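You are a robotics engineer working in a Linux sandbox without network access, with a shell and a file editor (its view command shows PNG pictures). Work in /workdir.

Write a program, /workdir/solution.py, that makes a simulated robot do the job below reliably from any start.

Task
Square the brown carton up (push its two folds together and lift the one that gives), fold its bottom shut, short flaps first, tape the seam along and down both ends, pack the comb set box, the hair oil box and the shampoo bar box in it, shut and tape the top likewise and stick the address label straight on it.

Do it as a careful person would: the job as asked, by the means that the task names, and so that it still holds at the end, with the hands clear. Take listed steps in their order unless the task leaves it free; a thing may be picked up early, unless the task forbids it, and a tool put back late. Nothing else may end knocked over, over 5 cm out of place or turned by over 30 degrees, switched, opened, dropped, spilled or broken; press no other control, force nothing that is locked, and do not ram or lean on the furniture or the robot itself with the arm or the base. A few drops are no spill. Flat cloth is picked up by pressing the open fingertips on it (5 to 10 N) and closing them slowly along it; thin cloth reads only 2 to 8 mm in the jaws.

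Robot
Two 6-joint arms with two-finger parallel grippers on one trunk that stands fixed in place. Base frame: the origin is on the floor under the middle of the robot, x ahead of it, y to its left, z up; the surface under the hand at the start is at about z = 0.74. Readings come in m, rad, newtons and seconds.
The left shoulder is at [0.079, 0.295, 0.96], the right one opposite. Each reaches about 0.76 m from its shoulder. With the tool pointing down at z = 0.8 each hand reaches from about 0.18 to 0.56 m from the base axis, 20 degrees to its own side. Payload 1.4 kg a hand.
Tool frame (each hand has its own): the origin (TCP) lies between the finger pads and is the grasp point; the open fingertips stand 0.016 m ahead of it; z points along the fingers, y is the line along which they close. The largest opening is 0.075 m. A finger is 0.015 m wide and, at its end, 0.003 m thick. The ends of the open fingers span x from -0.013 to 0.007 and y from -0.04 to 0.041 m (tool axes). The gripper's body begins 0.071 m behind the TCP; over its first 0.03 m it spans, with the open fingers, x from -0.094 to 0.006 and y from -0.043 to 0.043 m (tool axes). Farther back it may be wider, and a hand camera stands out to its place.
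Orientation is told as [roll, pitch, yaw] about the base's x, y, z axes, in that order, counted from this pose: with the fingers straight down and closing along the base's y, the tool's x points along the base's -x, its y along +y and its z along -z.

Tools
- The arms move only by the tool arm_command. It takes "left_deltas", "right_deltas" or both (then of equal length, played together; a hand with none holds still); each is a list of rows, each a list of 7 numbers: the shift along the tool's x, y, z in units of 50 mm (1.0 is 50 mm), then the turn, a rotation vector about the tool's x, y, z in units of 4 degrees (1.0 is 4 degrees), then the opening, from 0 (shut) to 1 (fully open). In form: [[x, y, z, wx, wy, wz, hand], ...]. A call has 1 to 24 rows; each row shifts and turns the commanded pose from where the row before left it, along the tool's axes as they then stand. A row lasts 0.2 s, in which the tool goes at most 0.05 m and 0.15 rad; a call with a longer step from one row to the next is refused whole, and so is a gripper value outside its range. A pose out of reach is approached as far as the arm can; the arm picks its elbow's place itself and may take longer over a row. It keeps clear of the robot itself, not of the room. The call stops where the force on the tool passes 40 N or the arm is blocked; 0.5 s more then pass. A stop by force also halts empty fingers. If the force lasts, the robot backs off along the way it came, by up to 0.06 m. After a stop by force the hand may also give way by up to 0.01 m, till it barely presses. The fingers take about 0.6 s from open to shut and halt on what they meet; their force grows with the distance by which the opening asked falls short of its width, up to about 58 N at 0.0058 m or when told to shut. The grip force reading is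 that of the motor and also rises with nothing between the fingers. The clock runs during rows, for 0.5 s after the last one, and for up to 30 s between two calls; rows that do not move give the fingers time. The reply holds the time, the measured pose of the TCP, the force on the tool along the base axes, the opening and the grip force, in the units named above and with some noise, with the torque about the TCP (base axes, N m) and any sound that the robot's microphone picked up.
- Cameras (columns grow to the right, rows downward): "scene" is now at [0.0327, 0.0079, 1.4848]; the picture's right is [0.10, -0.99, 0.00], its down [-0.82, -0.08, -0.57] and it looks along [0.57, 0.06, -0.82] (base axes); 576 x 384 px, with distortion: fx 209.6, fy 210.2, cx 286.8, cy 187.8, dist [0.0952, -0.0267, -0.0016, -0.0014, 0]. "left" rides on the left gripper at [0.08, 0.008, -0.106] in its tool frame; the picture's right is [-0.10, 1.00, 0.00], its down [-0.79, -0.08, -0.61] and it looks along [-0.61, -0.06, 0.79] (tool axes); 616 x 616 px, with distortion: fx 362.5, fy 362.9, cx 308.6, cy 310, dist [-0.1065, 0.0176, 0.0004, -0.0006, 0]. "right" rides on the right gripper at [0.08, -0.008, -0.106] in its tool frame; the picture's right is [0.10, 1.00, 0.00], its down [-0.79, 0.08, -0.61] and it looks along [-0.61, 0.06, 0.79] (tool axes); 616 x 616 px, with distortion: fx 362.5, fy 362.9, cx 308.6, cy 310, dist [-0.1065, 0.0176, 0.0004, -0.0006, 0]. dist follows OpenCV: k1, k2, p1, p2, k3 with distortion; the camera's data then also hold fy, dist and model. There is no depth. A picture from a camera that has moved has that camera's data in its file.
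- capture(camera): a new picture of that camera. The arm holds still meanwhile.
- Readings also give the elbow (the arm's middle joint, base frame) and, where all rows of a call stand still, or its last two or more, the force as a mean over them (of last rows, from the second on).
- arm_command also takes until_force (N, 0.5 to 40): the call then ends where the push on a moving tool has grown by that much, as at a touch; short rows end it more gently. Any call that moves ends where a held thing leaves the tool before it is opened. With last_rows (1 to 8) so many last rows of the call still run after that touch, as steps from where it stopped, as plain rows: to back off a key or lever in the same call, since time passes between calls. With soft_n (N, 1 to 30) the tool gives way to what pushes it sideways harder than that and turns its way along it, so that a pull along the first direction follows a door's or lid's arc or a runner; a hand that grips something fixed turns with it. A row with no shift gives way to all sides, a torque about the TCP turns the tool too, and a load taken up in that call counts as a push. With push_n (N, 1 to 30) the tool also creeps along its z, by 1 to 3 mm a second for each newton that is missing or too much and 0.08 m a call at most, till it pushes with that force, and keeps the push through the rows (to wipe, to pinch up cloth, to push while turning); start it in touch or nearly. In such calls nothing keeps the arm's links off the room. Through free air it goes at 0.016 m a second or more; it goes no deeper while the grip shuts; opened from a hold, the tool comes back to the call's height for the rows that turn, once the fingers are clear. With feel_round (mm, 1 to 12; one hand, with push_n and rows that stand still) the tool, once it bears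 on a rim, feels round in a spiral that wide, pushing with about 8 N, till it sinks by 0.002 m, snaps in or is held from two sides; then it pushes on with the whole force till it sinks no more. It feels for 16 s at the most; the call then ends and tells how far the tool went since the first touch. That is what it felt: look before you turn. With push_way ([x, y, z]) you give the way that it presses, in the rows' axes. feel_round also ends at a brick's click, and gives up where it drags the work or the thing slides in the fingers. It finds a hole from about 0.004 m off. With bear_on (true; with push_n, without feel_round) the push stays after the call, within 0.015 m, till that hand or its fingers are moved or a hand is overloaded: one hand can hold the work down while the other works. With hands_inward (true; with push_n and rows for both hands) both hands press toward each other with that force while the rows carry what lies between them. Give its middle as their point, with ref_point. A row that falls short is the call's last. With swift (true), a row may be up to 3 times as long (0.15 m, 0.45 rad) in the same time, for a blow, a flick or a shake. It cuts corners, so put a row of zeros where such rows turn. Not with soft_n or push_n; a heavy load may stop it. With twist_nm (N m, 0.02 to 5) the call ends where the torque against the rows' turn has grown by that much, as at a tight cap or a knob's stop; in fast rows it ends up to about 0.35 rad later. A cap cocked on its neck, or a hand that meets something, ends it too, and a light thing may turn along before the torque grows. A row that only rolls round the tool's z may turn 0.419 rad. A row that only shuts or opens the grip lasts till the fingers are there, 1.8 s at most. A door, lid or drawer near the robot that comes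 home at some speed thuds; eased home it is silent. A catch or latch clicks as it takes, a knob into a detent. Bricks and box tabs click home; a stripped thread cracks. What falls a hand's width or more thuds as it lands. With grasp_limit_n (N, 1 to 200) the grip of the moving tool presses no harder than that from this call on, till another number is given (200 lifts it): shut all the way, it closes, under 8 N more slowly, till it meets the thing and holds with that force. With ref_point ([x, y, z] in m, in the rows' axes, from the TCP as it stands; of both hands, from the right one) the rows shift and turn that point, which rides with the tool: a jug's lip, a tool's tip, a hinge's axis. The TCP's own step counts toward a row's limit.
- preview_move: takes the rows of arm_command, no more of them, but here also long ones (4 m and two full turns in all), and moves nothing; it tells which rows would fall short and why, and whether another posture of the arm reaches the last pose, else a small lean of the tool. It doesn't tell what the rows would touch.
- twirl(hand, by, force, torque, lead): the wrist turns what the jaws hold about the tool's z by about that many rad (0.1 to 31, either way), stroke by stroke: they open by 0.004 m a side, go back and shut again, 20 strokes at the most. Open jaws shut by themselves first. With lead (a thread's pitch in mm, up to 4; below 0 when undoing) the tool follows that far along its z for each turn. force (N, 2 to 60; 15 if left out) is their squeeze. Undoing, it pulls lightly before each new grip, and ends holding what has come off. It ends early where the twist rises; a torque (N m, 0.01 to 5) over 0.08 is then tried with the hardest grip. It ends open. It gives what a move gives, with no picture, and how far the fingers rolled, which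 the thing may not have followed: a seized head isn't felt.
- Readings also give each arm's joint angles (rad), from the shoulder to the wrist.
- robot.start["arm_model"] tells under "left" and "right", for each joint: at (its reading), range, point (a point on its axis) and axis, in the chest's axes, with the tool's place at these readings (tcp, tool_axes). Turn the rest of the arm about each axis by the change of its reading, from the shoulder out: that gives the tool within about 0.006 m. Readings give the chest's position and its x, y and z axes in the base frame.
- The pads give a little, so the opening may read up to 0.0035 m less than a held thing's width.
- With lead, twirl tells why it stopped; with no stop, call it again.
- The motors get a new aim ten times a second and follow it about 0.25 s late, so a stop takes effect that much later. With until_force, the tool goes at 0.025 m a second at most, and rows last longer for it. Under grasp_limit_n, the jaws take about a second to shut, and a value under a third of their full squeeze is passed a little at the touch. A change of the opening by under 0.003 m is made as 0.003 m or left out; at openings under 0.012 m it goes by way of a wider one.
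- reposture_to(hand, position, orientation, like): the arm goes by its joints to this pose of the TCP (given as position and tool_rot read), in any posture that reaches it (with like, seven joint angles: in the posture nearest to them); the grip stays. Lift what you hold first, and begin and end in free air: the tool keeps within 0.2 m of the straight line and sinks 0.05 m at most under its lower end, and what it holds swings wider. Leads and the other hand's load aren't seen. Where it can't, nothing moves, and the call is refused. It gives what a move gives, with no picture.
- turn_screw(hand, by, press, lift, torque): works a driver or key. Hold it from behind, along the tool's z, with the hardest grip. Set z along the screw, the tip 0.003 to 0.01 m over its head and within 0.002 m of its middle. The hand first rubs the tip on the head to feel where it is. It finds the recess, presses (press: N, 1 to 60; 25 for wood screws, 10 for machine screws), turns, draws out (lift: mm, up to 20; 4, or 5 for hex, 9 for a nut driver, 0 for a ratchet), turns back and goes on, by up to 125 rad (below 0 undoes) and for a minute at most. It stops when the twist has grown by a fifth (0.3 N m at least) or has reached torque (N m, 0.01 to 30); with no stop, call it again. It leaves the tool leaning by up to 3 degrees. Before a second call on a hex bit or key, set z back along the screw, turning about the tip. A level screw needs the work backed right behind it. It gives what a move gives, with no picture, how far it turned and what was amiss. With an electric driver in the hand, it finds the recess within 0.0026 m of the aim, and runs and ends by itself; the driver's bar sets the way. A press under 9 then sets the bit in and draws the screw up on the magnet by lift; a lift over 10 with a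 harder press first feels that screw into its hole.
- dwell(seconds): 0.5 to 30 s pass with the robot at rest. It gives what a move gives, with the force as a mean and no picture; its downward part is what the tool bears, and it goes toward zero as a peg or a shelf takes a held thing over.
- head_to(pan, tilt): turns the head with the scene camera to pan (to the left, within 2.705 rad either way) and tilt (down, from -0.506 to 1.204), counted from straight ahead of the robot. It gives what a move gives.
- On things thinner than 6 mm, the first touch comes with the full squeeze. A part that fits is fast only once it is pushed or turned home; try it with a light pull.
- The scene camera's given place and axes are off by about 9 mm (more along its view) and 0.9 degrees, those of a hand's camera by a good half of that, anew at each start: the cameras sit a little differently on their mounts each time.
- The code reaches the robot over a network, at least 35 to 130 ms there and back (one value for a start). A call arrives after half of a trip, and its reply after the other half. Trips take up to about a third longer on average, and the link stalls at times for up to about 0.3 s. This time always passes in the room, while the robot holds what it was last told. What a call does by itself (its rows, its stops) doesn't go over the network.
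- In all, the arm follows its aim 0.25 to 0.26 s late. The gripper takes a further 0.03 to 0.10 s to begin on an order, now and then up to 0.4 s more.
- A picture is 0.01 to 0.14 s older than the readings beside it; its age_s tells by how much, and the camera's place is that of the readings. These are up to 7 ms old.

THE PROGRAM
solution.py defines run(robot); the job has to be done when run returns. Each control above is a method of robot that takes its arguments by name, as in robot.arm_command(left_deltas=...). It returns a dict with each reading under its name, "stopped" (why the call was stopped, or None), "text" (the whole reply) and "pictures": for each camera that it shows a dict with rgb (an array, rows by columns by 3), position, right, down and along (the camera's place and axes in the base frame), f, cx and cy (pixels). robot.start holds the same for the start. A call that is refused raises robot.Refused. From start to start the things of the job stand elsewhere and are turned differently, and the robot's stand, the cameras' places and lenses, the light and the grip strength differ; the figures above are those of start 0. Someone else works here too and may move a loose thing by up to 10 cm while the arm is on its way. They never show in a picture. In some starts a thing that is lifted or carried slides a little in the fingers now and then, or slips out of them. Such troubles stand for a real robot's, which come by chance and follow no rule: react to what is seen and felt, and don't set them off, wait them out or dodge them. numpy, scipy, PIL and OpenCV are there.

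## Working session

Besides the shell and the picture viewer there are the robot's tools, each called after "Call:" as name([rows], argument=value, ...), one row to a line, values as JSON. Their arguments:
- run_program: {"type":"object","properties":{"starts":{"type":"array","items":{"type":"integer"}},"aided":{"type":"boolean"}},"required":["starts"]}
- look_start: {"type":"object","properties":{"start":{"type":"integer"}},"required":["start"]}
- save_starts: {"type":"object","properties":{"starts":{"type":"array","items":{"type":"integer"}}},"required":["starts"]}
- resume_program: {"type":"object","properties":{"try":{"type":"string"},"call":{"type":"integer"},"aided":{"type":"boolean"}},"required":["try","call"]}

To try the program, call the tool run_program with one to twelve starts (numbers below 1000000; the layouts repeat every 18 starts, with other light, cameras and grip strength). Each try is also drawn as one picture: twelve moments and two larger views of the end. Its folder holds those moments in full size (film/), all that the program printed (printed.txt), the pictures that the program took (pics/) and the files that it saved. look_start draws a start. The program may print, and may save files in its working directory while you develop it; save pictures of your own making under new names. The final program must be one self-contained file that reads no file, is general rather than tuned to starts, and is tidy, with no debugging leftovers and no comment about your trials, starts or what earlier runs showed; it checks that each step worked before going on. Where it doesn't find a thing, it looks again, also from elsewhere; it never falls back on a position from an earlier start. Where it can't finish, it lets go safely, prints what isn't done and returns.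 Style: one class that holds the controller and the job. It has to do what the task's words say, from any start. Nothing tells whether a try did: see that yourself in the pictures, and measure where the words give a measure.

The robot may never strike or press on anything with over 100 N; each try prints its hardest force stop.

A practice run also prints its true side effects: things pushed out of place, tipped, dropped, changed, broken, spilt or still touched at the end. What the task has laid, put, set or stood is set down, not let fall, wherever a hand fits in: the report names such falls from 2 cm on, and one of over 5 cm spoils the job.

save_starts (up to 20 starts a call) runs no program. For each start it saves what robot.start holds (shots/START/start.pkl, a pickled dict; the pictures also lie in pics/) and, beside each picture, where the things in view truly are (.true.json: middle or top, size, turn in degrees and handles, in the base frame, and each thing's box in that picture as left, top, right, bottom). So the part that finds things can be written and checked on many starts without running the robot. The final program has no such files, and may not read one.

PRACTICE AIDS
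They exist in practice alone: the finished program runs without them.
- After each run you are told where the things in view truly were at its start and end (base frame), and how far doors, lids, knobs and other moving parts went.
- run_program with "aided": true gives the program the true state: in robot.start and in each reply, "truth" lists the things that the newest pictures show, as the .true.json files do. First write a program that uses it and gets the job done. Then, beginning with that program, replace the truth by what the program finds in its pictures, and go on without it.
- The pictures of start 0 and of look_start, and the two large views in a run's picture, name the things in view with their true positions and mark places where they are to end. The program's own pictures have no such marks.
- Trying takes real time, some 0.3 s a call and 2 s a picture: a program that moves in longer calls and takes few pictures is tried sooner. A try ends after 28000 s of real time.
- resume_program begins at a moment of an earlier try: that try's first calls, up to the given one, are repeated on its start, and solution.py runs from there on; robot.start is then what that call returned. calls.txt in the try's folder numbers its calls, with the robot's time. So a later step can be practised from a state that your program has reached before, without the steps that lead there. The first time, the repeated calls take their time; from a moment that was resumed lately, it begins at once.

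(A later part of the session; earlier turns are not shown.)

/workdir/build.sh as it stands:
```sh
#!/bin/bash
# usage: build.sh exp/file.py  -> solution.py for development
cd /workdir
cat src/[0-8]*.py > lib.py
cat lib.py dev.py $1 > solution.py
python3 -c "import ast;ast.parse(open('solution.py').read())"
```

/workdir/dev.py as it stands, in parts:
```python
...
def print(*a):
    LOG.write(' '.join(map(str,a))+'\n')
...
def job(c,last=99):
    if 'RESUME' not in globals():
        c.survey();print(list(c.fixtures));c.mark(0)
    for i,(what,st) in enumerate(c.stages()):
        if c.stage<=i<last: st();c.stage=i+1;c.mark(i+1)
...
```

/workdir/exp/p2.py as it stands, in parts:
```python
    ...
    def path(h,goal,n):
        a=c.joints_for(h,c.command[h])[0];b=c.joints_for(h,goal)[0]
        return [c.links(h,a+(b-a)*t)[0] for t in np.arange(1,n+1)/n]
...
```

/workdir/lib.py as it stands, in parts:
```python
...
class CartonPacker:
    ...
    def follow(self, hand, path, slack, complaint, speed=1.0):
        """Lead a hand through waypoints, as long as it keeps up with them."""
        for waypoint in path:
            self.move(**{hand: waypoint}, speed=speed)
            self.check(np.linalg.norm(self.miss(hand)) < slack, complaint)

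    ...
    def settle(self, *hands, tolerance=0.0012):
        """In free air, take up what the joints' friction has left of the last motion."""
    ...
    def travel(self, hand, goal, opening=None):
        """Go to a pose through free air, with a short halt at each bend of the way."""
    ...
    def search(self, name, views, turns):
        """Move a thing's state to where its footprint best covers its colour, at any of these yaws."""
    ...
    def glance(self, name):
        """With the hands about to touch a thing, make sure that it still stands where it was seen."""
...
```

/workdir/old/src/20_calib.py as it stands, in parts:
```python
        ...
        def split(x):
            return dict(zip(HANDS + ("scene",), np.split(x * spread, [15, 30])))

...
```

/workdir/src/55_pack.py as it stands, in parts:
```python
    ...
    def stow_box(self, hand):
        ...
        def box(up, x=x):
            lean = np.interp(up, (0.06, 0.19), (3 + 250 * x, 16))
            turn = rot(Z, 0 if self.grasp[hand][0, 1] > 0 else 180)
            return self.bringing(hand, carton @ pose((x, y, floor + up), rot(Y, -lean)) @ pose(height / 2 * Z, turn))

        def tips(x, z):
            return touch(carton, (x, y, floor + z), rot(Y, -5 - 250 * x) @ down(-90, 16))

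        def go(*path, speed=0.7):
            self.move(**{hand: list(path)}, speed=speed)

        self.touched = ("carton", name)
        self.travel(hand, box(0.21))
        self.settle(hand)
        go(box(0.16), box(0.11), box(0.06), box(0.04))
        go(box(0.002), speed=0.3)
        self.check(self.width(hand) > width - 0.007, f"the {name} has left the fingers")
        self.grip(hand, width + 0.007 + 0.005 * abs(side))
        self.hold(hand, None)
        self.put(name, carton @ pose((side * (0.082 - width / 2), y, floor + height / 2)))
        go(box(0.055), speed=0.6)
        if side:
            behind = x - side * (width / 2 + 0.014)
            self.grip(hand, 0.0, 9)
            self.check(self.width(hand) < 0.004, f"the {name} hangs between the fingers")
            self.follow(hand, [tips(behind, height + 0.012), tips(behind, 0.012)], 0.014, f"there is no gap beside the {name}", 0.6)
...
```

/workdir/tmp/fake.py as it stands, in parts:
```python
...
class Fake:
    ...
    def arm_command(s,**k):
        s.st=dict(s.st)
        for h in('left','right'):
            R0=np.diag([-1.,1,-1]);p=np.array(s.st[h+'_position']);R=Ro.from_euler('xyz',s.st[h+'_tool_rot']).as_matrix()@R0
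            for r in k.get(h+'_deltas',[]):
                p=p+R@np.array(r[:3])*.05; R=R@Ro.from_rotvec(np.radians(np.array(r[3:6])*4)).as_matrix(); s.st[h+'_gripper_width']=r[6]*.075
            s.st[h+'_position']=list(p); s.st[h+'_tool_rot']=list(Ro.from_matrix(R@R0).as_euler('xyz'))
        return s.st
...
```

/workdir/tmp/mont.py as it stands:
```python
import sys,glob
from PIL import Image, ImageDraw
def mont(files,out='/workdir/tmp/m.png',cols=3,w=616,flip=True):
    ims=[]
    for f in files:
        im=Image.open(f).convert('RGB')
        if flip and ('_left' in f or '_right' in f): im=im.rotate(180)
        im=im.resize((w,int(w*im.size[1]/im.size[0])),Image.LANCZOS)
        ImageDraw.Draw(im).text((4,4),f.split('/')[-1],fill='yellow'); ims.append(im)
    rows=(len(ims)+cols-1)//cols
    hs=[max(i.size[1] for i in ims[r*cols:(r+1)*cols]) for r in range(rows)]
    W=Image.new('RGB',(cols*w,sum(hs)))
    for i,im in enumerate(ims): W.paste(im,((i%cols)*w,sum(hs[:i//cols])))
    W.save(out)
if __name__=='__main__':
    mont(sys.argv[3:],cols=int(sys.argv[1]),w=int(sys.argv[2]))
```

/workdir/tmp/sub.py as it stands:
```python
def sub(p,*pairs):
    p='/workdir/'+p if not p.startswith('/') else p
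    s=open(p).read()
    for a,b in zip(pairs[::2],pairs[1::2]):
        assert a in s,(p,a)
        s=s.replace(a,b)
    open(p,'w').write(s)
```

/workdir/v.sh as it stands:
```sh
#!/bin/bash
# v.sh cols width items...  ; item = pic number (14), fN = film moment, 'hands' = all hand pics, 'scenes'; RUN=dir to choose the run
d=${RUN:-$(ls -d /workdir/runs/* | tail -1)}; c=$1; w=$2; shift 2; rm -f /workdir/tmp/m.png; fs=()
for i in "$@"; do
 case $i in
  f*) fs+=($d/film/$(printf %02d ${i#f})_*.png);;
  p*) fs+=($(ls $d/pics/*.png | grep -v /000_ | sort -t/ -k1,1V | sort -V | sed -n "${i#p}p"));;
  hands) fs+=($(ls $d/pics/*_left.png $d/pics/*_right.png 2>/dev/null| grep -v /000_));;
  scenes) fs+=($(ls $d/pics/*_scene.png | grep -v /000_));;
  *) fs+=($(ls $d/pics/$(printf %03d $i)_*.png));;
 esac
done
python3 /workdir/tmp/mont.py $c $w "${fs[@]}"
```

```bash
cd /workdir && grep -A14 "#834 STOP" runs/105_start129/log.txt | cut -c1-170; grep -A12 "#1014 STOP" runs/089_start121/log.txt | cut -c1-170; cat > solution.py <<'E'
def run(robot):
    def show(r): print([l for l in r["text"].splitlines() if l.startswith(("left_pos","left_tool","left_joint","left_grip","left_grasp","left_contact","heard")) or "reach" in l or "stop" in l or "row" in l])
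    show(robot.start)
    for w in (0.0, 0.061/0.075):
        print(robot.preview_move(left_deltas=[[0]*6+[w]])["text"][:400])
    for i in range(3):
        show(robot.arm_command(left_deltas=[[0]*6+[0.061/0.075]], grasp_limit_n=200))
    show(robot.dwell(seconds=1))
E
RUN=runs/106_start229 ./v.sh 3 420 676 684 689 729 730 731 2>&1 | tail -1; ls runs/106_start229/pics | grep png | sed -n '150,200p' | tr '\n' ' '
```

```text
   #834 STOP bend_flap+21 None ["left hand out of reach, approached as far as the arm can: row 1 (row 1: the arm can't take that pose from this posture; short by 0.0 m an
Trouble in trying to fold the short flaps: the arms were stopped (left hand out of reach, approached as far as the arm can: row 1 (row 1: the arm can't take that pose fro
       .#835 back_off+3 l miss [-1.  0. -1.] F [ 1. -0.  1.] w 30 r miss [-0.  1.  2.] F [-0. -1.  1.] w 0
       .#837 back_off+13 l miss [-2. -2. -6.] F [1. 2. 3.] w 30
       .#838 back_off+13 r miss [-2. -1. -2.] F [-1. -1.  2.] w 0
   #840 REGAIN left
  SEE #845 p211 carton q [0.92] [ 0.441 -0.133] 3.1 [92. 43. 94. -1. 94.] TRUE W=88 bb=90 bt=44 fb=90 lb=90 lt=96 rb=90 rt=89 off [-1. -7.] 0.1 tilt 90
 DO #845 shut_far 0.01 tilt=45.7 lean=16 
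       .#846 shut_far+8 r miss [-5. -1. -8.] F [-0. -0.  0.] w 0
    glance #850 p214 carton q [0.81] [ 0.441 -0.133] 3.1 [92. 43. 94. -1. 94.] TRUE W=88 bb=90 bt=44 fb=90 lb=90 lt=96 rb=90 rt=89 off [-1. -7.] 0.1 tilt 90
       .#851 shut_far+10 r miss [-2. -1. -4.] F [ 1.  0. -1.] w 0
       .#852 shut_far+11 r miss [-9. -2.  1.] F [  3.   1. -12.] w 0
       .#853 bend_flap+8 l miss [-2. -2.  2.] F [ 0. -0. -1.] w 50
    glance #857 p217 carton q [0.71] [ 0.441 -0.133] 3.1 [92. 90. 94. -1. 94.] TRUE W=88 bb=90 bt=90 fb=90 lb=90 lt=96 rb=90 rt=90 off [-1. -7.] 0.1 tilt 90
       .#862 bend_flap+11 l miss [-1. -0. -1.] F [ 0. -1. -1.] w 50
   #1014 STOP stow_box+23 None ["left hand out of reach, approached as far as the arm can: row 1 (row 1: the arm can't take that pose from this posture; short by 0.0 m an
Trouble in trying to pack the shampoo bar box: the arms were stopped (left hand out of reach, approached as far as the arm can: row 1 (row 1: the arm can't take that pose
       .#1015 back_off+3 l miss [ -3.   1. -16.] F [-5.  7.  7.] w 61 r miss [ 3. -1.  0.] F [ 0.  0. -1.] w 75
       .#1017 back_off+13 l miss [-11.  14. -45.] F [-9. 13. 15.] w 61
       .#1018 back_off+13 r miss [28. -5.  1.] F [-1. -1.  2.] w 75
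   #1020 REGAIN left
 DO #1020 lay('left',) 0.00 x=0.328 y=0.127 yaw=6.9 tilt=0 
       .#1022 lay+12 l miss [-2.  1. -1.] F [ 0. -1. -3.] w 61
       .#1023 lay+13 l miss [-2. -0. -1.] F [ 0. -1. -3.] w 61
       .#1024 lay+15 l miss [-2. -0. -1.] F [ 0. -1. -3.] w 61
       .#1025 lay+18 l miss [-2. -0. -0.] F [ 1. -1. -4.] w 61
       .#1027 lay+20 l miss [-1. -1.  3.] F [-0. -0.  1.] w 66
  SEE #1033 p270 carton q [0.8] [ 0.403 -0.106] -33.8 [91.  2.  5.  2.  4.] TRUE W=89 bb=90 bt=1 fb=90 ft=1 lb=90 rb=90 rt=-1 off [-5.  2.] 0.2 tilt 90
543_left.png 544_right.png 545_scene.png 576_left.png 577_right.png 578_scene.png 581_left.png 587_left.png 588_right.png 589_scene.png 593_left.png 594_right.png 595_scene.png 599_left.png 600_right.png 601_scene.png 614_left.png 615_right.png 616_scene.png 619_left.png 620_right.png 621_scene.png 630_left.png 631_right.png 632_scene.png 635_left.png 636_right.png 637_scene.png 671_left.png 672_right.png 673_scene.png 676_left.png 682_left.png 683_right.png 684_scene.png 687_left.png 688_right.png 689_scene.png 729_left.png 730_right.png 731_scene.png 734_left.png 740_left.png 741_right.png 742_scene.png 750_left.png 751_right.png 752_scene.png 755_left.png 761_left.png 762_right.png 
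```

Call:
resume_program(try="106_start229", call=682, aided=true)

```text
start 229: the program ran to its end; ended at 1118 s after 6 calls; force stops 0; side effects: post carton left top is still touched; gift bar was dropped, not set down; shampoo bar box was let fall 7 cm into its place; picture: runs/107_start229/film.png
truly, at the start (base frame, m): brown carton middle [0.305, -0.059, 0.742], turned -91.0 degrees; comb set box middle [0.201, 0.193, 0.753], turned -96.0 degrees; brown carton inside top [0.26, -0.058, 0.828], turned -91.0 degrees; hair oil box middle [0.281, 0.167, 0.76], turned -84.0 degrees; shampoo bar box middle [0.355, 0.201, 0.756], turned -85.0 degrees; address label middle [0.46, 0.175, 0.815], turned -67.0 degrees; brown carton left wall middle [0.306, -0.024, 0.749], turned to 2.0 degrees (shut 90.0, open 0.0); label feeder middle [0.484, 0.185, 0.777], turned -67.0 degrees; brown carton front top flap middle [0.399, -0.061, 0.742], turned to 0.0 degrees (shut 90.0, open 0.0); brown carton back wall middle [0.301, -0.229, 0.752], turned to 178.0 degrees (shut 90.0, open 0.0); brown carton left top flap middle [0.395, -0.026, 0.749], turned to 0.0 degrees (shut 90.0, open 0.0); brown carton front bottom flap middle [0.211, -0.057, 0.742], turned to 0.0 degrees (shut 90.0, open 0.0); brown carton left bottom flap middle [0.216, -0.022, 0.749], turned to 0.0 degrees (shut 90.0, open 0.0); brown carton back top flap middle [0.395, -0.231, 0.752], turned to 0.0 degrees (shut 90.0, open 0.0); brown carton back bottom flap middle [0.207, -0.227, 0.752], turned to 0.0 degrees (shut 90.0, open 0.0); red tape gun middle [0.331, -0.431, 0.769], turned -1.0 degrees
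truly, at the end (base frame, m): brown carton middle [0.469, -0.187, 0.792], turned -92.0 degrees; comb set box middle [0.437, -0.22, 0.76], turned -95.0 degrees; hair oil box middle [0.326, -0.215, 0.767], turned -87.0 degrees; shampoo bar box middle [0.389, -0.039, 0.779], turned 9.0 degrees; address label middle [0.456, 0.18, 0.815], turned -69.0 degrees; brown carton left top flap middle [0.385, -0.103, 0.86], turned to 60.5 degrees (shut 90.0, open 0.0); brown carton left wall middle [0.385, -0.066, 0.792], turned to 87.9 degrees (shut 90.0, open 0.0); brown carton front top flap middle [0.468, -0.187, 0.886], turned to 0.9 degrees (shut 90.0, open 0.0); brown carton left bottom flap middle [0.385, -0.109, 0.746], turned to 90.0 degrees (shut 90.0, open 0.0); brown carton back top flap middle [0.296, -0.188, 0.886], turned to 1.2 degrees (shut 90.0, open 0.0); brown carton front bottom flap middle [0.425, -0.186, 0.742], turned to 90.2 degrees (shut 90.0, open 0.0); brown carton back wall middle [0.295, -0.188, 0.792], turned to 92.1 degrees (shut 90.0, open 0.0); brown carton right top flap middle [0.379, -0.309, 0.882], turned to -0.0 degrees (shut 90.0, open 0.0); brown carton right bottom flap middle [0.378, -0.266, 0.746], turned to 89.9 degrees (shut 90.0, open 0.0); brown carton right wall middle [0.378, -0.309, 0.792], turned to 87.9 degrees (shut 90.0, open 0.0); label feeder middle [0.48, 0.189, 0.777], turned -69.0 degrees
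truly, parts that move: brown carton left wall turns from 90 (shut) to 0 (open) degrees: 2 at the start, 2 to 135 on the way, 87.9 at the end; brown carton front top flap turns from 90 (shut) to 0 (open) degrees: 0 at the start, -7.5 to 2.4 on the way, 0.9 at the end; brown carton back wall turns from 90 (shut) to 0 (open) degrees: 178 at the start, 45 to 178 on the way, 92.1 at the end; brown carton left top flap turns from 90 (shut) to 0 (open) degrees: 0 at the start, 0 to 87.7 on the way, 60.5 at the end; brown carton front bottom flap turns from 90 (shut) to 0 (open) degrees: 0 at the start, 0 to 90.6 on the way, 90.2 at the end; brown carton left bottom flap turns from 90 (shut) to 0 (open) degrees: 0 at the start, 0 to 160.9 on the way, 90 at the end; brown carton back top flap turns from 90 (shut) to 0 (open) degrees: 0 at the start, -0.6 to 2.4 on the way, 1.2 at the end; brown carton back bottom flap turns from 90 (shut) to 0 (open) degrees: 0 at the start, -10.9 to 90.4 on the way, 90.2 at the end
['left_position: [0.4104, -0.0875, 0.8763]', 'left_tool_rot: [0.133, -0.448, -1.566]', 'left_contact_force: [0.1, 0.3, 0.7]', 'left_gripper_width: 0.0606', 'left_grasp_force: 0.1', 'left_joint angles: [0.826, 0.771, 0.0, 1.192, 0.75, 1.377, -0.667]', "left hand out of reach, approached as far as the arm can: row 1 (row 1: the arm can't take that pose from this posture; short by 0.0 m and 0.07 rad)"]
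every row is in reach
every row is in reach
['left_position: [0.4104, -0.0875, 0.8763]', 'left_tool_rot: [0.133, -0.448, -1.564]', 'left_contact_force: [-0.1, 0.6, 1.5]', 'left_gripper_width: 0.0606', 'left_grasp_force: 0.0', 'left_joint angles: [0.826, 0.771, 0.0, 1.192, 0.75, 1.377, -0.667]']
['left_position: [0.4104, -0.0875, 0.8764]', 'left_tool_rot: [0.133, -0.448, -1.564]', 'left_contact_force: [-0.3, -0.9, 1.0]', 'left_gripper_width: 0.0606', 'left_grasp_force: 0.0', 'left_joint angles: [0.826, 0.771, 0.0, 1.192, 0.752, 1.377, -0.667]']
['left_position: [0.4104, -0.0875, 0.8764]', 'left_tool_rot: [0.133, -0.448, -1.564]', 'left_contact_force: [-0.1, 0.9, 1.3]', 'left_gripper_width: 0.0606', 'left_grasp_force: 0.1', 'left_joint angles: [0.826, 0.771, 0.0, 1.192, 0.752, 1.377, -0.667]']
['left_position: [0.4104, -0.0874, 0.8765]', 'left_tool_rot: [0.133, -0.448, -1.564]', 'left_contact_force: [-0.6, 0.7, 1.9]', 'left_gripper_width: 0.0606', 'left_grasp_force: 0.1', 'left_joint angles: [0.826, 0.771, 0.0, 1.192, 0.752, 1.377, -0.667]']
```

```bash
cd /workdir; RUN=runs/106_start229 ./v.sh 3 460 637 673 676 684 689 731 2>&1 | tail -1
```

```text
(no output)
```

View /workdir/tmp/m.png

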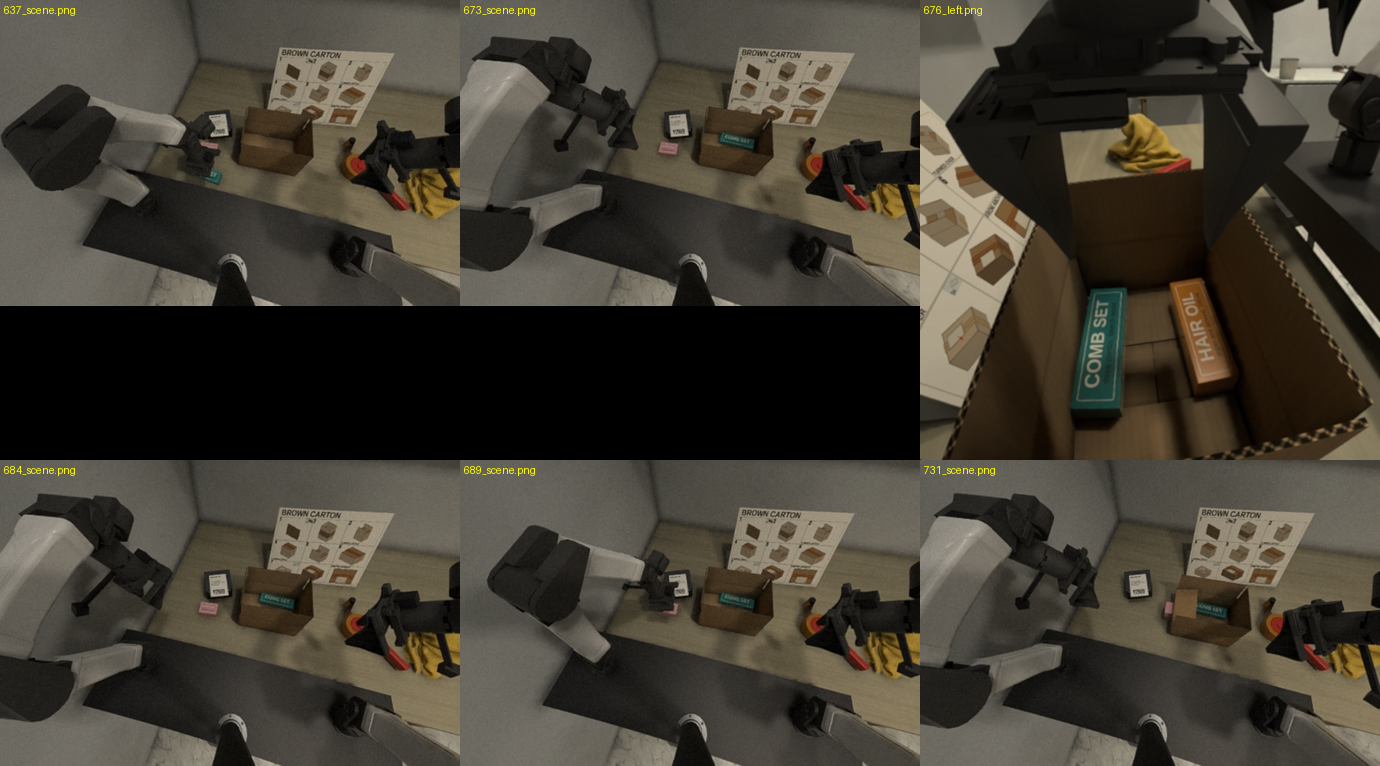

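```bash
cd /workdir && python3 - <<'E'
import sys;sys.path.insert(0,'/workdir/tmp')
from sub import sub
sub('/workdir/src/55_pack.py','''        self.travel(hand, box(0.21))
        self.settle(hand)
        go(box(0.16), box(0.11), box(0.06), box(0.04))
        go(box(0.002), speed=0.3)
''','''        self.travel(hand, box(0.21))
        self.glance("carton")
        self.settle(hand)
        self.follow(hand, [box(0.16), box(0.11), [box(0.06), box(0.04)]], 0.025, f"something is in the {name}'s way", 0.7)
        go(box(0.002), speed=0.3)
''')
E
grep -h -A3 "stow_box+1[78] " runs/105*/log.txt runs/10[0-3]*/log.txt runs/09*/log.txt | grep "go+1" | awk '{print}' | sed 's/.*miss \[\([^]]*\)\].*/\1/' | python3 -c "
import sys,numpy as np
a=np.array([[float(x) for x in l.split()] for l in sys.stdin]);print(len(a));n=np.linalg.norm(a,axis=1);print(np.percentile(n,[50,90,99,100]));print(a[np.argsort(-n)[:12]])"
cat > exp/x.py <<'E'
def experiment(c):
    global TRIES
    job(c,1)
    TRIES=2
    job(c,2)
E
./build.sh exp/x.py
```

```text
105
[ 4.12310563  7.07106781 20.90219832 36.93237063]
[[-2.  8. 36.]
 [-3. -2. 21.]
 [-6.  5. -8.]
 [-6.  5. -6.]
 [-4.  4. -8.]
 [-4.  7. -5.]
 [-4.  3. -6.]
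 [-5.  3. -5.]
 [-5. -2. -5.]
 [-6.  0. -4.]
 [-3.  4. -5.]
 [-4.  3. -5.]]
```

Call:
run_program(starts=[226], aided=true)

```text
start 226: the program ran to its end; ended at 499 s after 266 calls; force stops 0; side effects: none; picture: runs/108_start226/film.png
truly, at the start (base frame, m): brown carton middle [0.337, -0.001, 0.742], turned -95.0 degrees; comb set box middle [0.232, 0.249, 0.753], turned 87.0 degrees; brown carton inside top [0.293, 0.003, 0.828], turned -95.0 degrees; hair oil box middle [0.345, 0.321, 0.76], turned 55.0 degrees; shampoo bar box middle [0.377, 0.18, 0.756], turned -90.0 degrees; address label middle [0.501, 0.229, 0.815], turned -91.0 degrees; brown carton front bottom flap middle [0.244, 0.007, 0.742], turned to 0.0 degrees (shut 90.0, open 0.0); brown carton left bottom flap middle [0.251, 0.042, 0.749], turned to 0.0 degrees (shut 90.0, open 0.0); brown carton left wall middle [0.34, 0.034, 0.749], turned to 2.0 degrees (shut 90.0, open 0.0); brown carton back bottom flap middle [0.229, -0.162, 0.752], turned to 0.0 degrees (shut 90.0, open 0.0); brown carton back wall middle [0.323, -0.17, 0.752], turned to 178.0 degrees (shut 90.0, open 0.0); brown carton left top flap middle [0.43, 0.026, 0.749], turned to 0.0 degrees (shut 90.0, open 0.0); brown carton front top flap middle [0.431, -0.009, 0.742], turned to 0.0 degrees (shut 90.0, open 0.0); brown carton back top flap middle [0.416, -0.178, 0.752], turned to 0.0 degrees (shut 90.0, open 0.0); label feeder middle [0.527, 0.229, 0.777], turned -91.0 degrees; red tape gun middle [0.386, -0.396, 0.769], turned 28.0 degrees
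truly, at the end (base frame, m): brown carton middle [0.454, -0.028, 0.742], turned -89.0 degrees; comb set box middle [0.232, 0.249, 0.753], turned 87.0 degrees; brown carton inside top [0.41, -0.028, 0.829], turned -89.0 degrees; hair oil box middle [0.345, 0.321, 0.76], turned 55.0 degrees; shampoo bar box middle [0.377, 0.18, 0.756], turned -90.0 degrees; address label middle [0.501, 0.229, 0.815], turned -91.0 degrees; brown carton back bottom flap middle [0.363, -0.199, 0.751], turned to 0.6 degrees (shut 90.0, open 0.0); brown carton right bottom flap middle [0.367, -0.234, 0.745], turned to -0.2 degrees (shut 90.0, open 0.0); brown carton back wall middle [0.457, -0.197, 0.752], turned to 178.0 degrees (shut 90.0, open 0.0); brown carton right wall middle [0.457, -0.233, 0.745], turned to 2.0 degrees (shut 90.0, open 0.0); red tape gun middle [0.296, -0.523, 0.769], turned 46.0 degrees; brown carton front bottom flap middle [0.361, -0.029, 0.743], turned to 0.9 degrees (shut 90.0, open 0.0); brown carton left bottom flap middle [0.364, 0.006, 0.749], turned to -0.9 degrees (shut 90.0, open 0.0); label feeder middle [0.527, 0.229, 0.777], turned -91.0 degrees; brown carton back top flap middle [0.551, -0.196, 0.752], turned to -1.0 degrees (shut 90.0, open 0.0); brown carton left wall middle [0.454, 0.008, 0.749], turned to 2.0 degrees (shut 90.0, open 0.0)
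truly, parts that move: brown carton front bottom flap turns from 90 (shut) to 0 (open) degrees: 0 at the start, 0 to 1.2 on the way, 0.9 at the end; brown carton left bottom flap turns from 90 (shut) to 0 (open) degrees: 0 at the start, -1 to 0.2 on the way, -0.9 at the end; brown carton left wall turns from 90 (shut) to 0 (open) degrees: 2 at the start, 2 to 2 on the way, 2 at the end; brown carton back bottom flap turns from 90 (shut) to 0 (open) degrees: 0 at the start, 0 to 0.6 on the way, 0.6 at the end; brown carton back wall turns from 90 (shut) to 0 (open) degrees: 178 at the start, 178 to 178 on the way, 178 at the end; brown carton left top flap turns from 90 (shut) to 0 (open) degrees: 0 at the start, -0.7 to 0 on the way, -0.7 at the end; brown carton front top flap turns from 90 (shut) to 0 (open) degrees: 0 at the start, 0 to 1 on the way, 0.7 at the end; brown carton back top flap turns from 90 (shut) to 0 (open) degrees: 0 at the start, -1 to 0 on the way, -1 at the end
```

```bash
cd /workdir; d=$(ls -d runs/*_start226 | tail -1); sed -n '/MARK 1/,$p' $d/log.txt | cut -c1-200 | head -90
```

```text
=== MARK 1 at call 94 t=127 cpu=50
['feeder', 'table', 'wall', 'leaflet', 'cloth 4', 'cloth 5']
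=== MARK 0 at call 155 t=186 cpu=98
  SEE #161 p78 carton q [1.0] [0.335 0.001] -4.7 [2. 0. 0. 0. 0.] TRUE W=2  off [-2.  2.] 0.3 tilt 0
 DO #161 slide_flat 0.05 left=0.0731 right=0.00578 tilt=13.3 lean=10.2 x=0.449 y=-0.0389 yaw=-0.0388 
       .#162 slide_flat+12 l miss [ 0. -2.  1.] F [ 0. -0. -1.] w 75
       .#163 slide_flat+12 r miss [-3.  1. -1.] F [ 0.  0. -3.] w 75
    glance #167 p81 carton q [0.91] [0.335 0.001] -4.7 [2. 0. 0. 0. 0.] TRUE W=2  off [-2.  2.] 0.3 tilt 0
       .#168 slide_flat+14 l miss [-3. -1. -0.] F [ 0. -0. -2.] w 75 r miss [-1.  1.  0.] F [ 1.  1. -5.] w 75
       .#173 slide_flat+16 l miss [ -3. -15.   5.] F [-1. -2.  0.] w 75 r miss [-2. -3.  0.] F [ 2.  7. -6.] w 75
       .#174 slide_flat+18 l miss [-5. -9.  1.] F [-1. -4. -0.] w 75 r miss [2. 6. 2.] F [ 1.  5. -1.] w 75
       .#175 slide_flat+19 l miss [-0.  0. -2.] F [-0.  1.  3.] w 75 r miss [-0. -1.  1.] F [-0. -0.  2.] w 75
  SEE #181 p84 carton q [0.97] [ 0.45  -0.038] -0.3 [2. 0. 0. 0. 0.] TRUE W=2  off [-1.  2.] 0.7 tilt 0
 DO #181 open_up(133,) 0.23 along=-0.0325 tilt=25.2 lean=11.6 pitch=61 swing=-15 pin=-0.0162 slant=11 
       .#182 open_up+25 l miss [-0. -1.  2.] F [ 0. -0.  0.] w 0
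       .#183 open_up+26 r miss [ 3. -3.  3.] F [ 1.  1. -2.] w 75
    glance #187 p87 carton q [0.68] [ 0.45  -0.038] -0.3 [2. 0. 0. 0. 0.] TRUE W=2  off [-1.  2.] 0.7 tilt 0
       .#188 open_up+28 l miss [1. 0. 2.] F [ 1.  0. -1.] w 0 r miss [-1. -1.  2.] F [ 0.  1. -2.] w 75
       .#193 press+1 l miss [-2. -1.  1.] F [ 1.  0. -9.] w 0
       .#194 pin_lip+9 l miss [ 0.  3. -1.] F [-0. -0.  1.] w 0
       .#199 pin_lip+11 l miss [-2.  1.  3.] F [ 1.  1. -1.] w 0
       .#200 press+1 l miss [-3. -1.  1.] F [ 2. -0. -9.] w 0
       .#201 open_up+31 r miss [-2. -5. -1.] F [ 1.  2. -2.] w 75
       .#202 open_up+32 r miss [0. 1. 1.] F [ 0.  0. -1.] w 75
       .#203 open_up+36 r miss [-7. -5. -7.] F [ 0.  0. -3.] w 75
       .#204 open_up+37 l miss [-2.  1. -4.] F [-0.  0.  0.] w 0
       .#205 open_up+44 r miss [-2. -2. -1.] F [ 1.  1. -2.] w 75
       .#207 open_up+49 r miss [-1.  1. -1.] F [-1. -1.  4.] w 75
  SEE #213 p90 carton q [0.26, 0.99] [ 0.458 -0.022] -1.2 [1. 0. 0. 0. 0.] TRUE W=2 bt=-1 fb=1 ft=1 lb=-1 lt=-1 rt=1 off [-1.  1.] -0.2 tilt 0
 DO #213 slide_flat 0.47 left=0 right=0 tilt=14 lean=10 x=0.448 y=-0.0428 yaw=1.3 carton-leaflet=0.5@slide_flat+10
       .#214 slide_flat+12 l miss [ 1. -4.  1.] F [ 0.  0. -1.] w 75
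       .#215 slide_flat+12 r miss [2. 2. 3.] F [ 1.  0. -2.] w 75
    glance #219 p93 carton q [0.72] [ 0.458 -0.022] -1.2 [1. 0. 0. 0. 0.] TRUE W=2 bt=-1 fb=1 ft=1 lb=-1 lt=-1 rt=1 off [-1.  1.] -0.2 tilt 0
       .#220 slide_flat+14 l miss [-2. -2. -2.] F [ 0. -0. -2.] w 75 r miss [0. 1. 1.] F [ 1.  0. -3.] w 75
       .#225 slide_flat+16 l miss [ 1. -5.  2.] F [-0. -5. -1.] w 75 r miss [-2.  5.  1.] F [ 0.  5. -2.] w 75
       .#226 slide_flat+18 l miss [-4. -6. -0.] F [ 0. -5. -1.] w 75 r miss [0. 4. 0.] F [ 0.  6. -1.] w 75
       .#227 slide_flat+19 l miss [-1. -1. -1.] F [-1.  1.  3.] w 75 r miss [-0.  1. -0.] F [-0. -1.  3.] w 75
  SEE #233 p96 carton q [0.99] [ 0.445 -0.044] 2.2 [2. 0. 0. 0. 0.] TRUE W=2 bt=-1 fb=1 ft=1 lb=-1 lt=-1 rt=1 off [-2.  2.] 0.2 tilt 0
 DO #233 open_up(133,) 0.18 along=-0.0356 tilt=24.6 lean=10.5 pitch=61 swing=-15 pin=-0.021 slant=9.92 
       .#234 open_up+25 l miss [-4. -1.  4.] F [ 1.  0. -1.] w 0
       .#235 open_up+26 r miss [ 2. -1.  1.] F [0. 0. 0.] w 75
    glance #239 p99 carton q [0.77] [ 0.445 -0.044] 2.2 [2. 0. 0. 0. 0.] TRUE W=2 bt=-1 fb=1 ft=1 lb=-1 lt=-1 rt=1 off [-2.  2.] 0.2 tilt 0
       .#240 open_up+28 l miss [-2.  1.  1.] F [ 1.  1. -1.] w 0 r miss [-2.  0.  1.] F [ 0.  1. -2.] w 75
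       .#245 press+1 l miss [-2. -1.  1.] F [ 1.  0. -9.] w 0
       .#246 pin_lip+9 l miss [-0.  1. -0.] F [-0.  0.  0.] w 0
       .#251 pin_lip+11 l miss [-2. -2.  2.] F [ 1.  1. -1.] w 0
       .#252 press+1 l miss [-3. -3.  1.] F [ 2.  1. -9.] w 0
       .#253 open_up+31 r miss [ 1. -5. -2.] F [ 0.  1. -1.] w 75
       .#254 open_up+32 r miss [2. 0. 3.] F [ 1.  1. -2.] w 75
       .#255 open_up+36 r miss [-6. -4. -8.] F [-0. -0. -2.] w 75
       .#256 open_up+37 l miss [-2.  2. -3.] F [-1.  0.  1.] w 0
       .#257 open_up+44 r miss [-2. -2. -2.] F [ 0.  1. -2.] w 75
       .#259 open_up+49 r miss [-2. -1. -0.] F [-0. -0.  3.] w 75
  SEE #266 p102 carton q [0.25, 0.98] [ 0.453 -0.026] 1.0 [1. 0. 0. 0. 0.] TRUE W=2 bb=1 bt=-1 fb=1 ft=1 lb=-1 lt=-1 rt=1 off [-1.  2.] -0.0 tilt 0
FAILED could not square the carton up
```

```bash
cd /workdir && for f in runs/{078,08[0-9],09[0-9],10[0-5]}_start*/log.txt; do [ -f $f ] && python3 - $f <<'E'
import sys,re
L=open(sys.argv[1]).read().split('\n')
for i,l in enumerate(L):
    if ' DO ' in l and 'open_up' in l:
        seg=[]
        for m in L[i+1:]:
            if ' DO ' in m or 'SEE' in m: break
            seg.append(m)
        if not any('press+1' in s for s in seg): continue
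        W=re.search(r'W=(-?\d+)',m)
        pr=[re.search(r'miss \[([^]]*)\]',s)[1].split() for s in seg if 'press+1' in s]
        f=[re.search(r'miss (.*) w',s)[1] for s in seg if re.search('open_up\+(3[0-2]) r',s)]
        print(sys.argv[1][5:-8],re.search(r'pitch.*pin=\S+',l)[0],'W',W and W[1],'press z',[p[2] for p in pr],f[:1])
E
done 2>&1 | cut -c1-170 | awk 'NR<=95'
```

```text
<stdin>:12: SyntaxWarning: invalid escape sequence '\+'
Traceback (most recent call last):
  File "<stdin>", line 13, in <module>
TypeError: 'NoneType' object is not subscriptable
<stdin>:12: SyntaxWarning: invalid escape sequence '\+'
Traceback (most recent call last):
  File "<stdin>", line 13, in <module>
TypeError: 'NoneType' object is not subscriptable
<stdin>:12: SyntaxWarning: invalid escape sequence '\+'
Traceback (most recent call last):
  File "<stdin>", line 13, in <module>
TypeError: 'NoneType' object is not subscriptable
<stdin>:12: SyntaxWarning: invalid escape sequence '\+'
Traceback (most recent call last):
  File "<stdin>", line 13, in <module>
TypeError: 'NoneType' object is not subscriptable
<stdin>:12: SyntaxWarning: invalid escape sequence '\+'
Traceback (most recent call last):
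  File "<stdin>", line 13, in <module>
TypeError: 'NoneType' object is not subscriptable
<stdin>:12: SyntaxWarning: invalid escape sequence '\+'
Traceback (most recent call last):
  File "<stdin>", line 13, in <module>
TypeError: 'NoneType' object is not subscriptable
<stdin>:12: SyntaxWarning: invalid escape sequence '\+'
Traceback (most recent call last):
  File "<stdin>", line 13, in <module>
TypeError: 'NoneType' object is not subscriptable
<stdin>:12: SyntaxWarning: invalid escape sequence '\+'
Traceback (most recent call last):
  File "<stdin>", line 13, in <module>
TypeError: 'NoneType' object is not subscriptable
<stdin>:12: SyntaxWarning: invalid escape sequence '\+'
Traceback (most recent call last):
  File "<stdin>", line 13, in <module>
TypeError: 'NoneType' object is not subscriptable
<stdin>:12: SyntaxWarning: invalid escape sequence '\+'
Traceback (most recent call last):
  File "<stdin>", line 13, in <module>
TypeError: 'NoneType' object is not subscriptable
<stdin>:12: SyntaxWarning: invalid escape sequence '\+'
Traceback (most recent call last):
  File "<stdin>", line 13, in <module>
TypeError: 'NoneType' object is not subscriptable
<stdin>:12: SyntaxWarning: invalid escape sequence '\+'
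Traceback (most recent call last):
  File "<stdin>", line 13, in <module>
TypeError: 'NoneType' object is not subscriptable
<stdin>:12: SyntaxWarning: invalid escape sequence '\+'
<stdin>:12: SyntaxWarning: invalid escape sequence '\+'
<stdin>:12: SyntaxWarning: invalid escape sequence '\+'
<stdin>:12: SyntaxWarning: invalid escape sequence '\+'
<stdin>:12: SyntaxWarning: invalid escape sequence '\+'
<stdin>:12: SyntaxWarning: invalid escape sequence '\+'
Traceback (most recent call last):
  File "<stdin>", line 13, in <module>
TypeError: 'NoneType' object is not subscriptable
<stdin>:12: SyntaxWarning: invalid escape sequence '\+'
Traceback (most recent call last):
  File "<stdin>", line 13, in <module>
TypeError: 'NoneType' object is not subscriptable
<stdin>:12: SyntaxWarning: invalid escape sequence '\+'
Traceback (most recent call last):
  File "<stdin>", line 13, in <module>
TypeError: 'NoneType' object is not subscriptable
<stdin>:12: SyntaxWarning: invalid escape sequence '\+'
Traceback (most recent call last):
  File "<stdin>", line 13, in <module>
TypeError: 'NoneType' object is not subscriptable
<stdin>:12: SyntaxWarning: invalid escape sequence '\+'
Traceback (most recent call last):
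  File "<stdin>", line 13, in <module>
TypeError: 'NoneType' object is not subscriptable
<stdin>:12: SyntaxWarning: invalid escape sequence '\+'
Traceback (most recent call last):
  File "<stdin>", line 13, in <module>
TypeError: 'NoneType' object is not subscriptable
<stdin>:12: SyntaxWarning: invalid escape sequence '\+'
Traceback (most recent call last):
  File "<stdin>", line 13, in <module>
TypeError: 'NoneType' object is not subscriptable
<stdin>:12: SyntaxWarning: invalid escape sequence '\+'
Traceback (most recent call last):
  File "<stdin>", line 13, in <module>
TypeError: 'NoneType' object is not subscriptable
<stdin>:12: SyntaxWarning: invalid escape sequence '\+'
Traceback (most recent call last):
  File "<stdin>", line 13, in <module>
TypeError: 'NoneType' object is not subscriptable
<stdin>:12: SyntaxWarning: invalid escape sequence '\+'
Traceback (most recent call last):
  File "<stdin>", line 13, in <module>
TypeError: 'NoneType' object is not subscriptable
<stdin>:12: SyntaxWarning: invalid escape sequence '\+'
Traceback (most recent call last):
```

```bash
cd /workdir; sed -n 1,75p src/25_things.py
```

```text
    # ------------------------------------------------------------------ things

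    # A thing's state is its position, its roll, pitch and yaw. A box's goes on with its size; the carton's with the
    # angle of its corners and those of its four upper flaps. The carton's frame lies on the table, under the middle
    # of what it rests on.

    @staticmethod
    def frame_of(state):
        return pose(state[:3], rot(Z, state[5]) @ rot(Y, state[4]) @ rot(X, state[3]))

    def place(self, name):
        return self.frame_of(self.things[name])

    def put(self, name, frame):
        """Note a thing's new place."""
        angles = Rotation.from_matrix(frame[:3, :3]).as_euler("xyz", degrees=True)
        self.things[name] = np.r_[frame[:3, 3], angles, self.things[name][6:]]

    def size(self, name):
        """A box's width, length and height, as it lies."""
        return self.things[name][6:] if name in BOXES else np.zeros(3)

    def bend(self, **angles):
        """Note new angles of the carton's corners and flaps."""
        self.things["carton"] = self.things["carton"].copy()
        for name, angle in angles.items():
            self.things["carton"][ANGLES[name]] = angle

    def angle(self, name):
        return self.things["carton"][ANGLES[name]]

    def rim(self, frame=None):
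        """The frame in the middle of the standing carton's upper rim."""
        frame = self.place("carton") if frame is None else frame
        return frame @ pose((HEIGHT + (0.0025 if self.stance == "upright" else FLAP + 0.001)) * Z)

    def carton_parts(self, corner, flaps):
        across = WIDTH * (rot(Z, corner) @ -Y)
        corners = [sx * across / 2 + sy * LENGTH / 2 * Y for sx, sy in ((-1, -1), (-1, 1), (1, 1), (1, -1), (-1, -1))]
        middle = {"lying": pose((0, across[1] / 2, BOARD + across[0] / 2), rot(Y, -90)),
                  "upside down": pose((HEIGHT / 2 + 0.0015 + FLAP) * Z), "upright": pose((HEIGHT / 2 + 0.003) * Z),
                  "on its side": pose((FLAP / 2 - 0.001, 0, 0.0865), rot(Y, -90))}[self.stance]
        parts = []
        for i, (a, b) in enumerate(zip(corners, corners[1:])):
            span, along = np.linalg.norm(b - a), unit(b - a)
            inward = np.cross(along, Z)
            wall = middle @ pose((a + b - inward * BOARD) / 2, np.column_stack([inward, along, Z]))
            hinge = HEIGHT / 2 + (0.0015, -0.0025)[i % 2]
            parts.append((wall, (0.003, span + BOARD, 2 * hinge)))
            parts.append((wall @ pose(hinge * Z, rot(Y, flaps[i])) @ pose(FLAP / 2 * Z), (0.003, span - BOARD, FLAP)))
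            if self.stance in ("lying", "upside down"):
                parts.append((wall @ pose(-(hinge + FLAP / 2) * Z), (0.003, span - BOARD, FLAP)))
        return parts + [(middle @ pose(-HEIGHT / 2 * Z), (WIDTH, LENGTH, 0.003))] * (self.stance == "on its side")

    def parts(self, name, state=None, whole=False):
        """The boxes of a thing that have its colour; with `whole`, the others too."""
        state = self.things[name] if state is None else state
        if name == "carton":
            parts = self.carton_parts(state[6], state[7:])
        elif name == "gun":
            across, thick = (.106, .054) if whole else (.0725, .001)
            parts = [(pose(HUB - thick / 2 * Z, rot(Z, a)), (across, across / 5, thick)) for a in np.arange(8) * 22.5]
            if abs(state[3]) > 90 and not whole:
                # From below, the gun's plate hides most of its hub.
                parts = [(pose((HUB[0], HUB[1] + y, 0.003)), (2 * np.sqrt(.037 ** 2 - y ** 2), .009, .001)) for y in (.014, .023, .032)]
            parts += [(pose((.12, -.04, .027)), (.07, .05, .054))] * whole + [(pose(HANDLE), (.128, .019, .03))]
        elif name == "label":
            parts = [(pose(), LABEL)]
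        else:
            parts = [(pose(), state[6:])]
        frame = self.frame_of(state)
        return [(frame @ local, size) for local, size in parts]

    def obstacles(self, *left_out):
```

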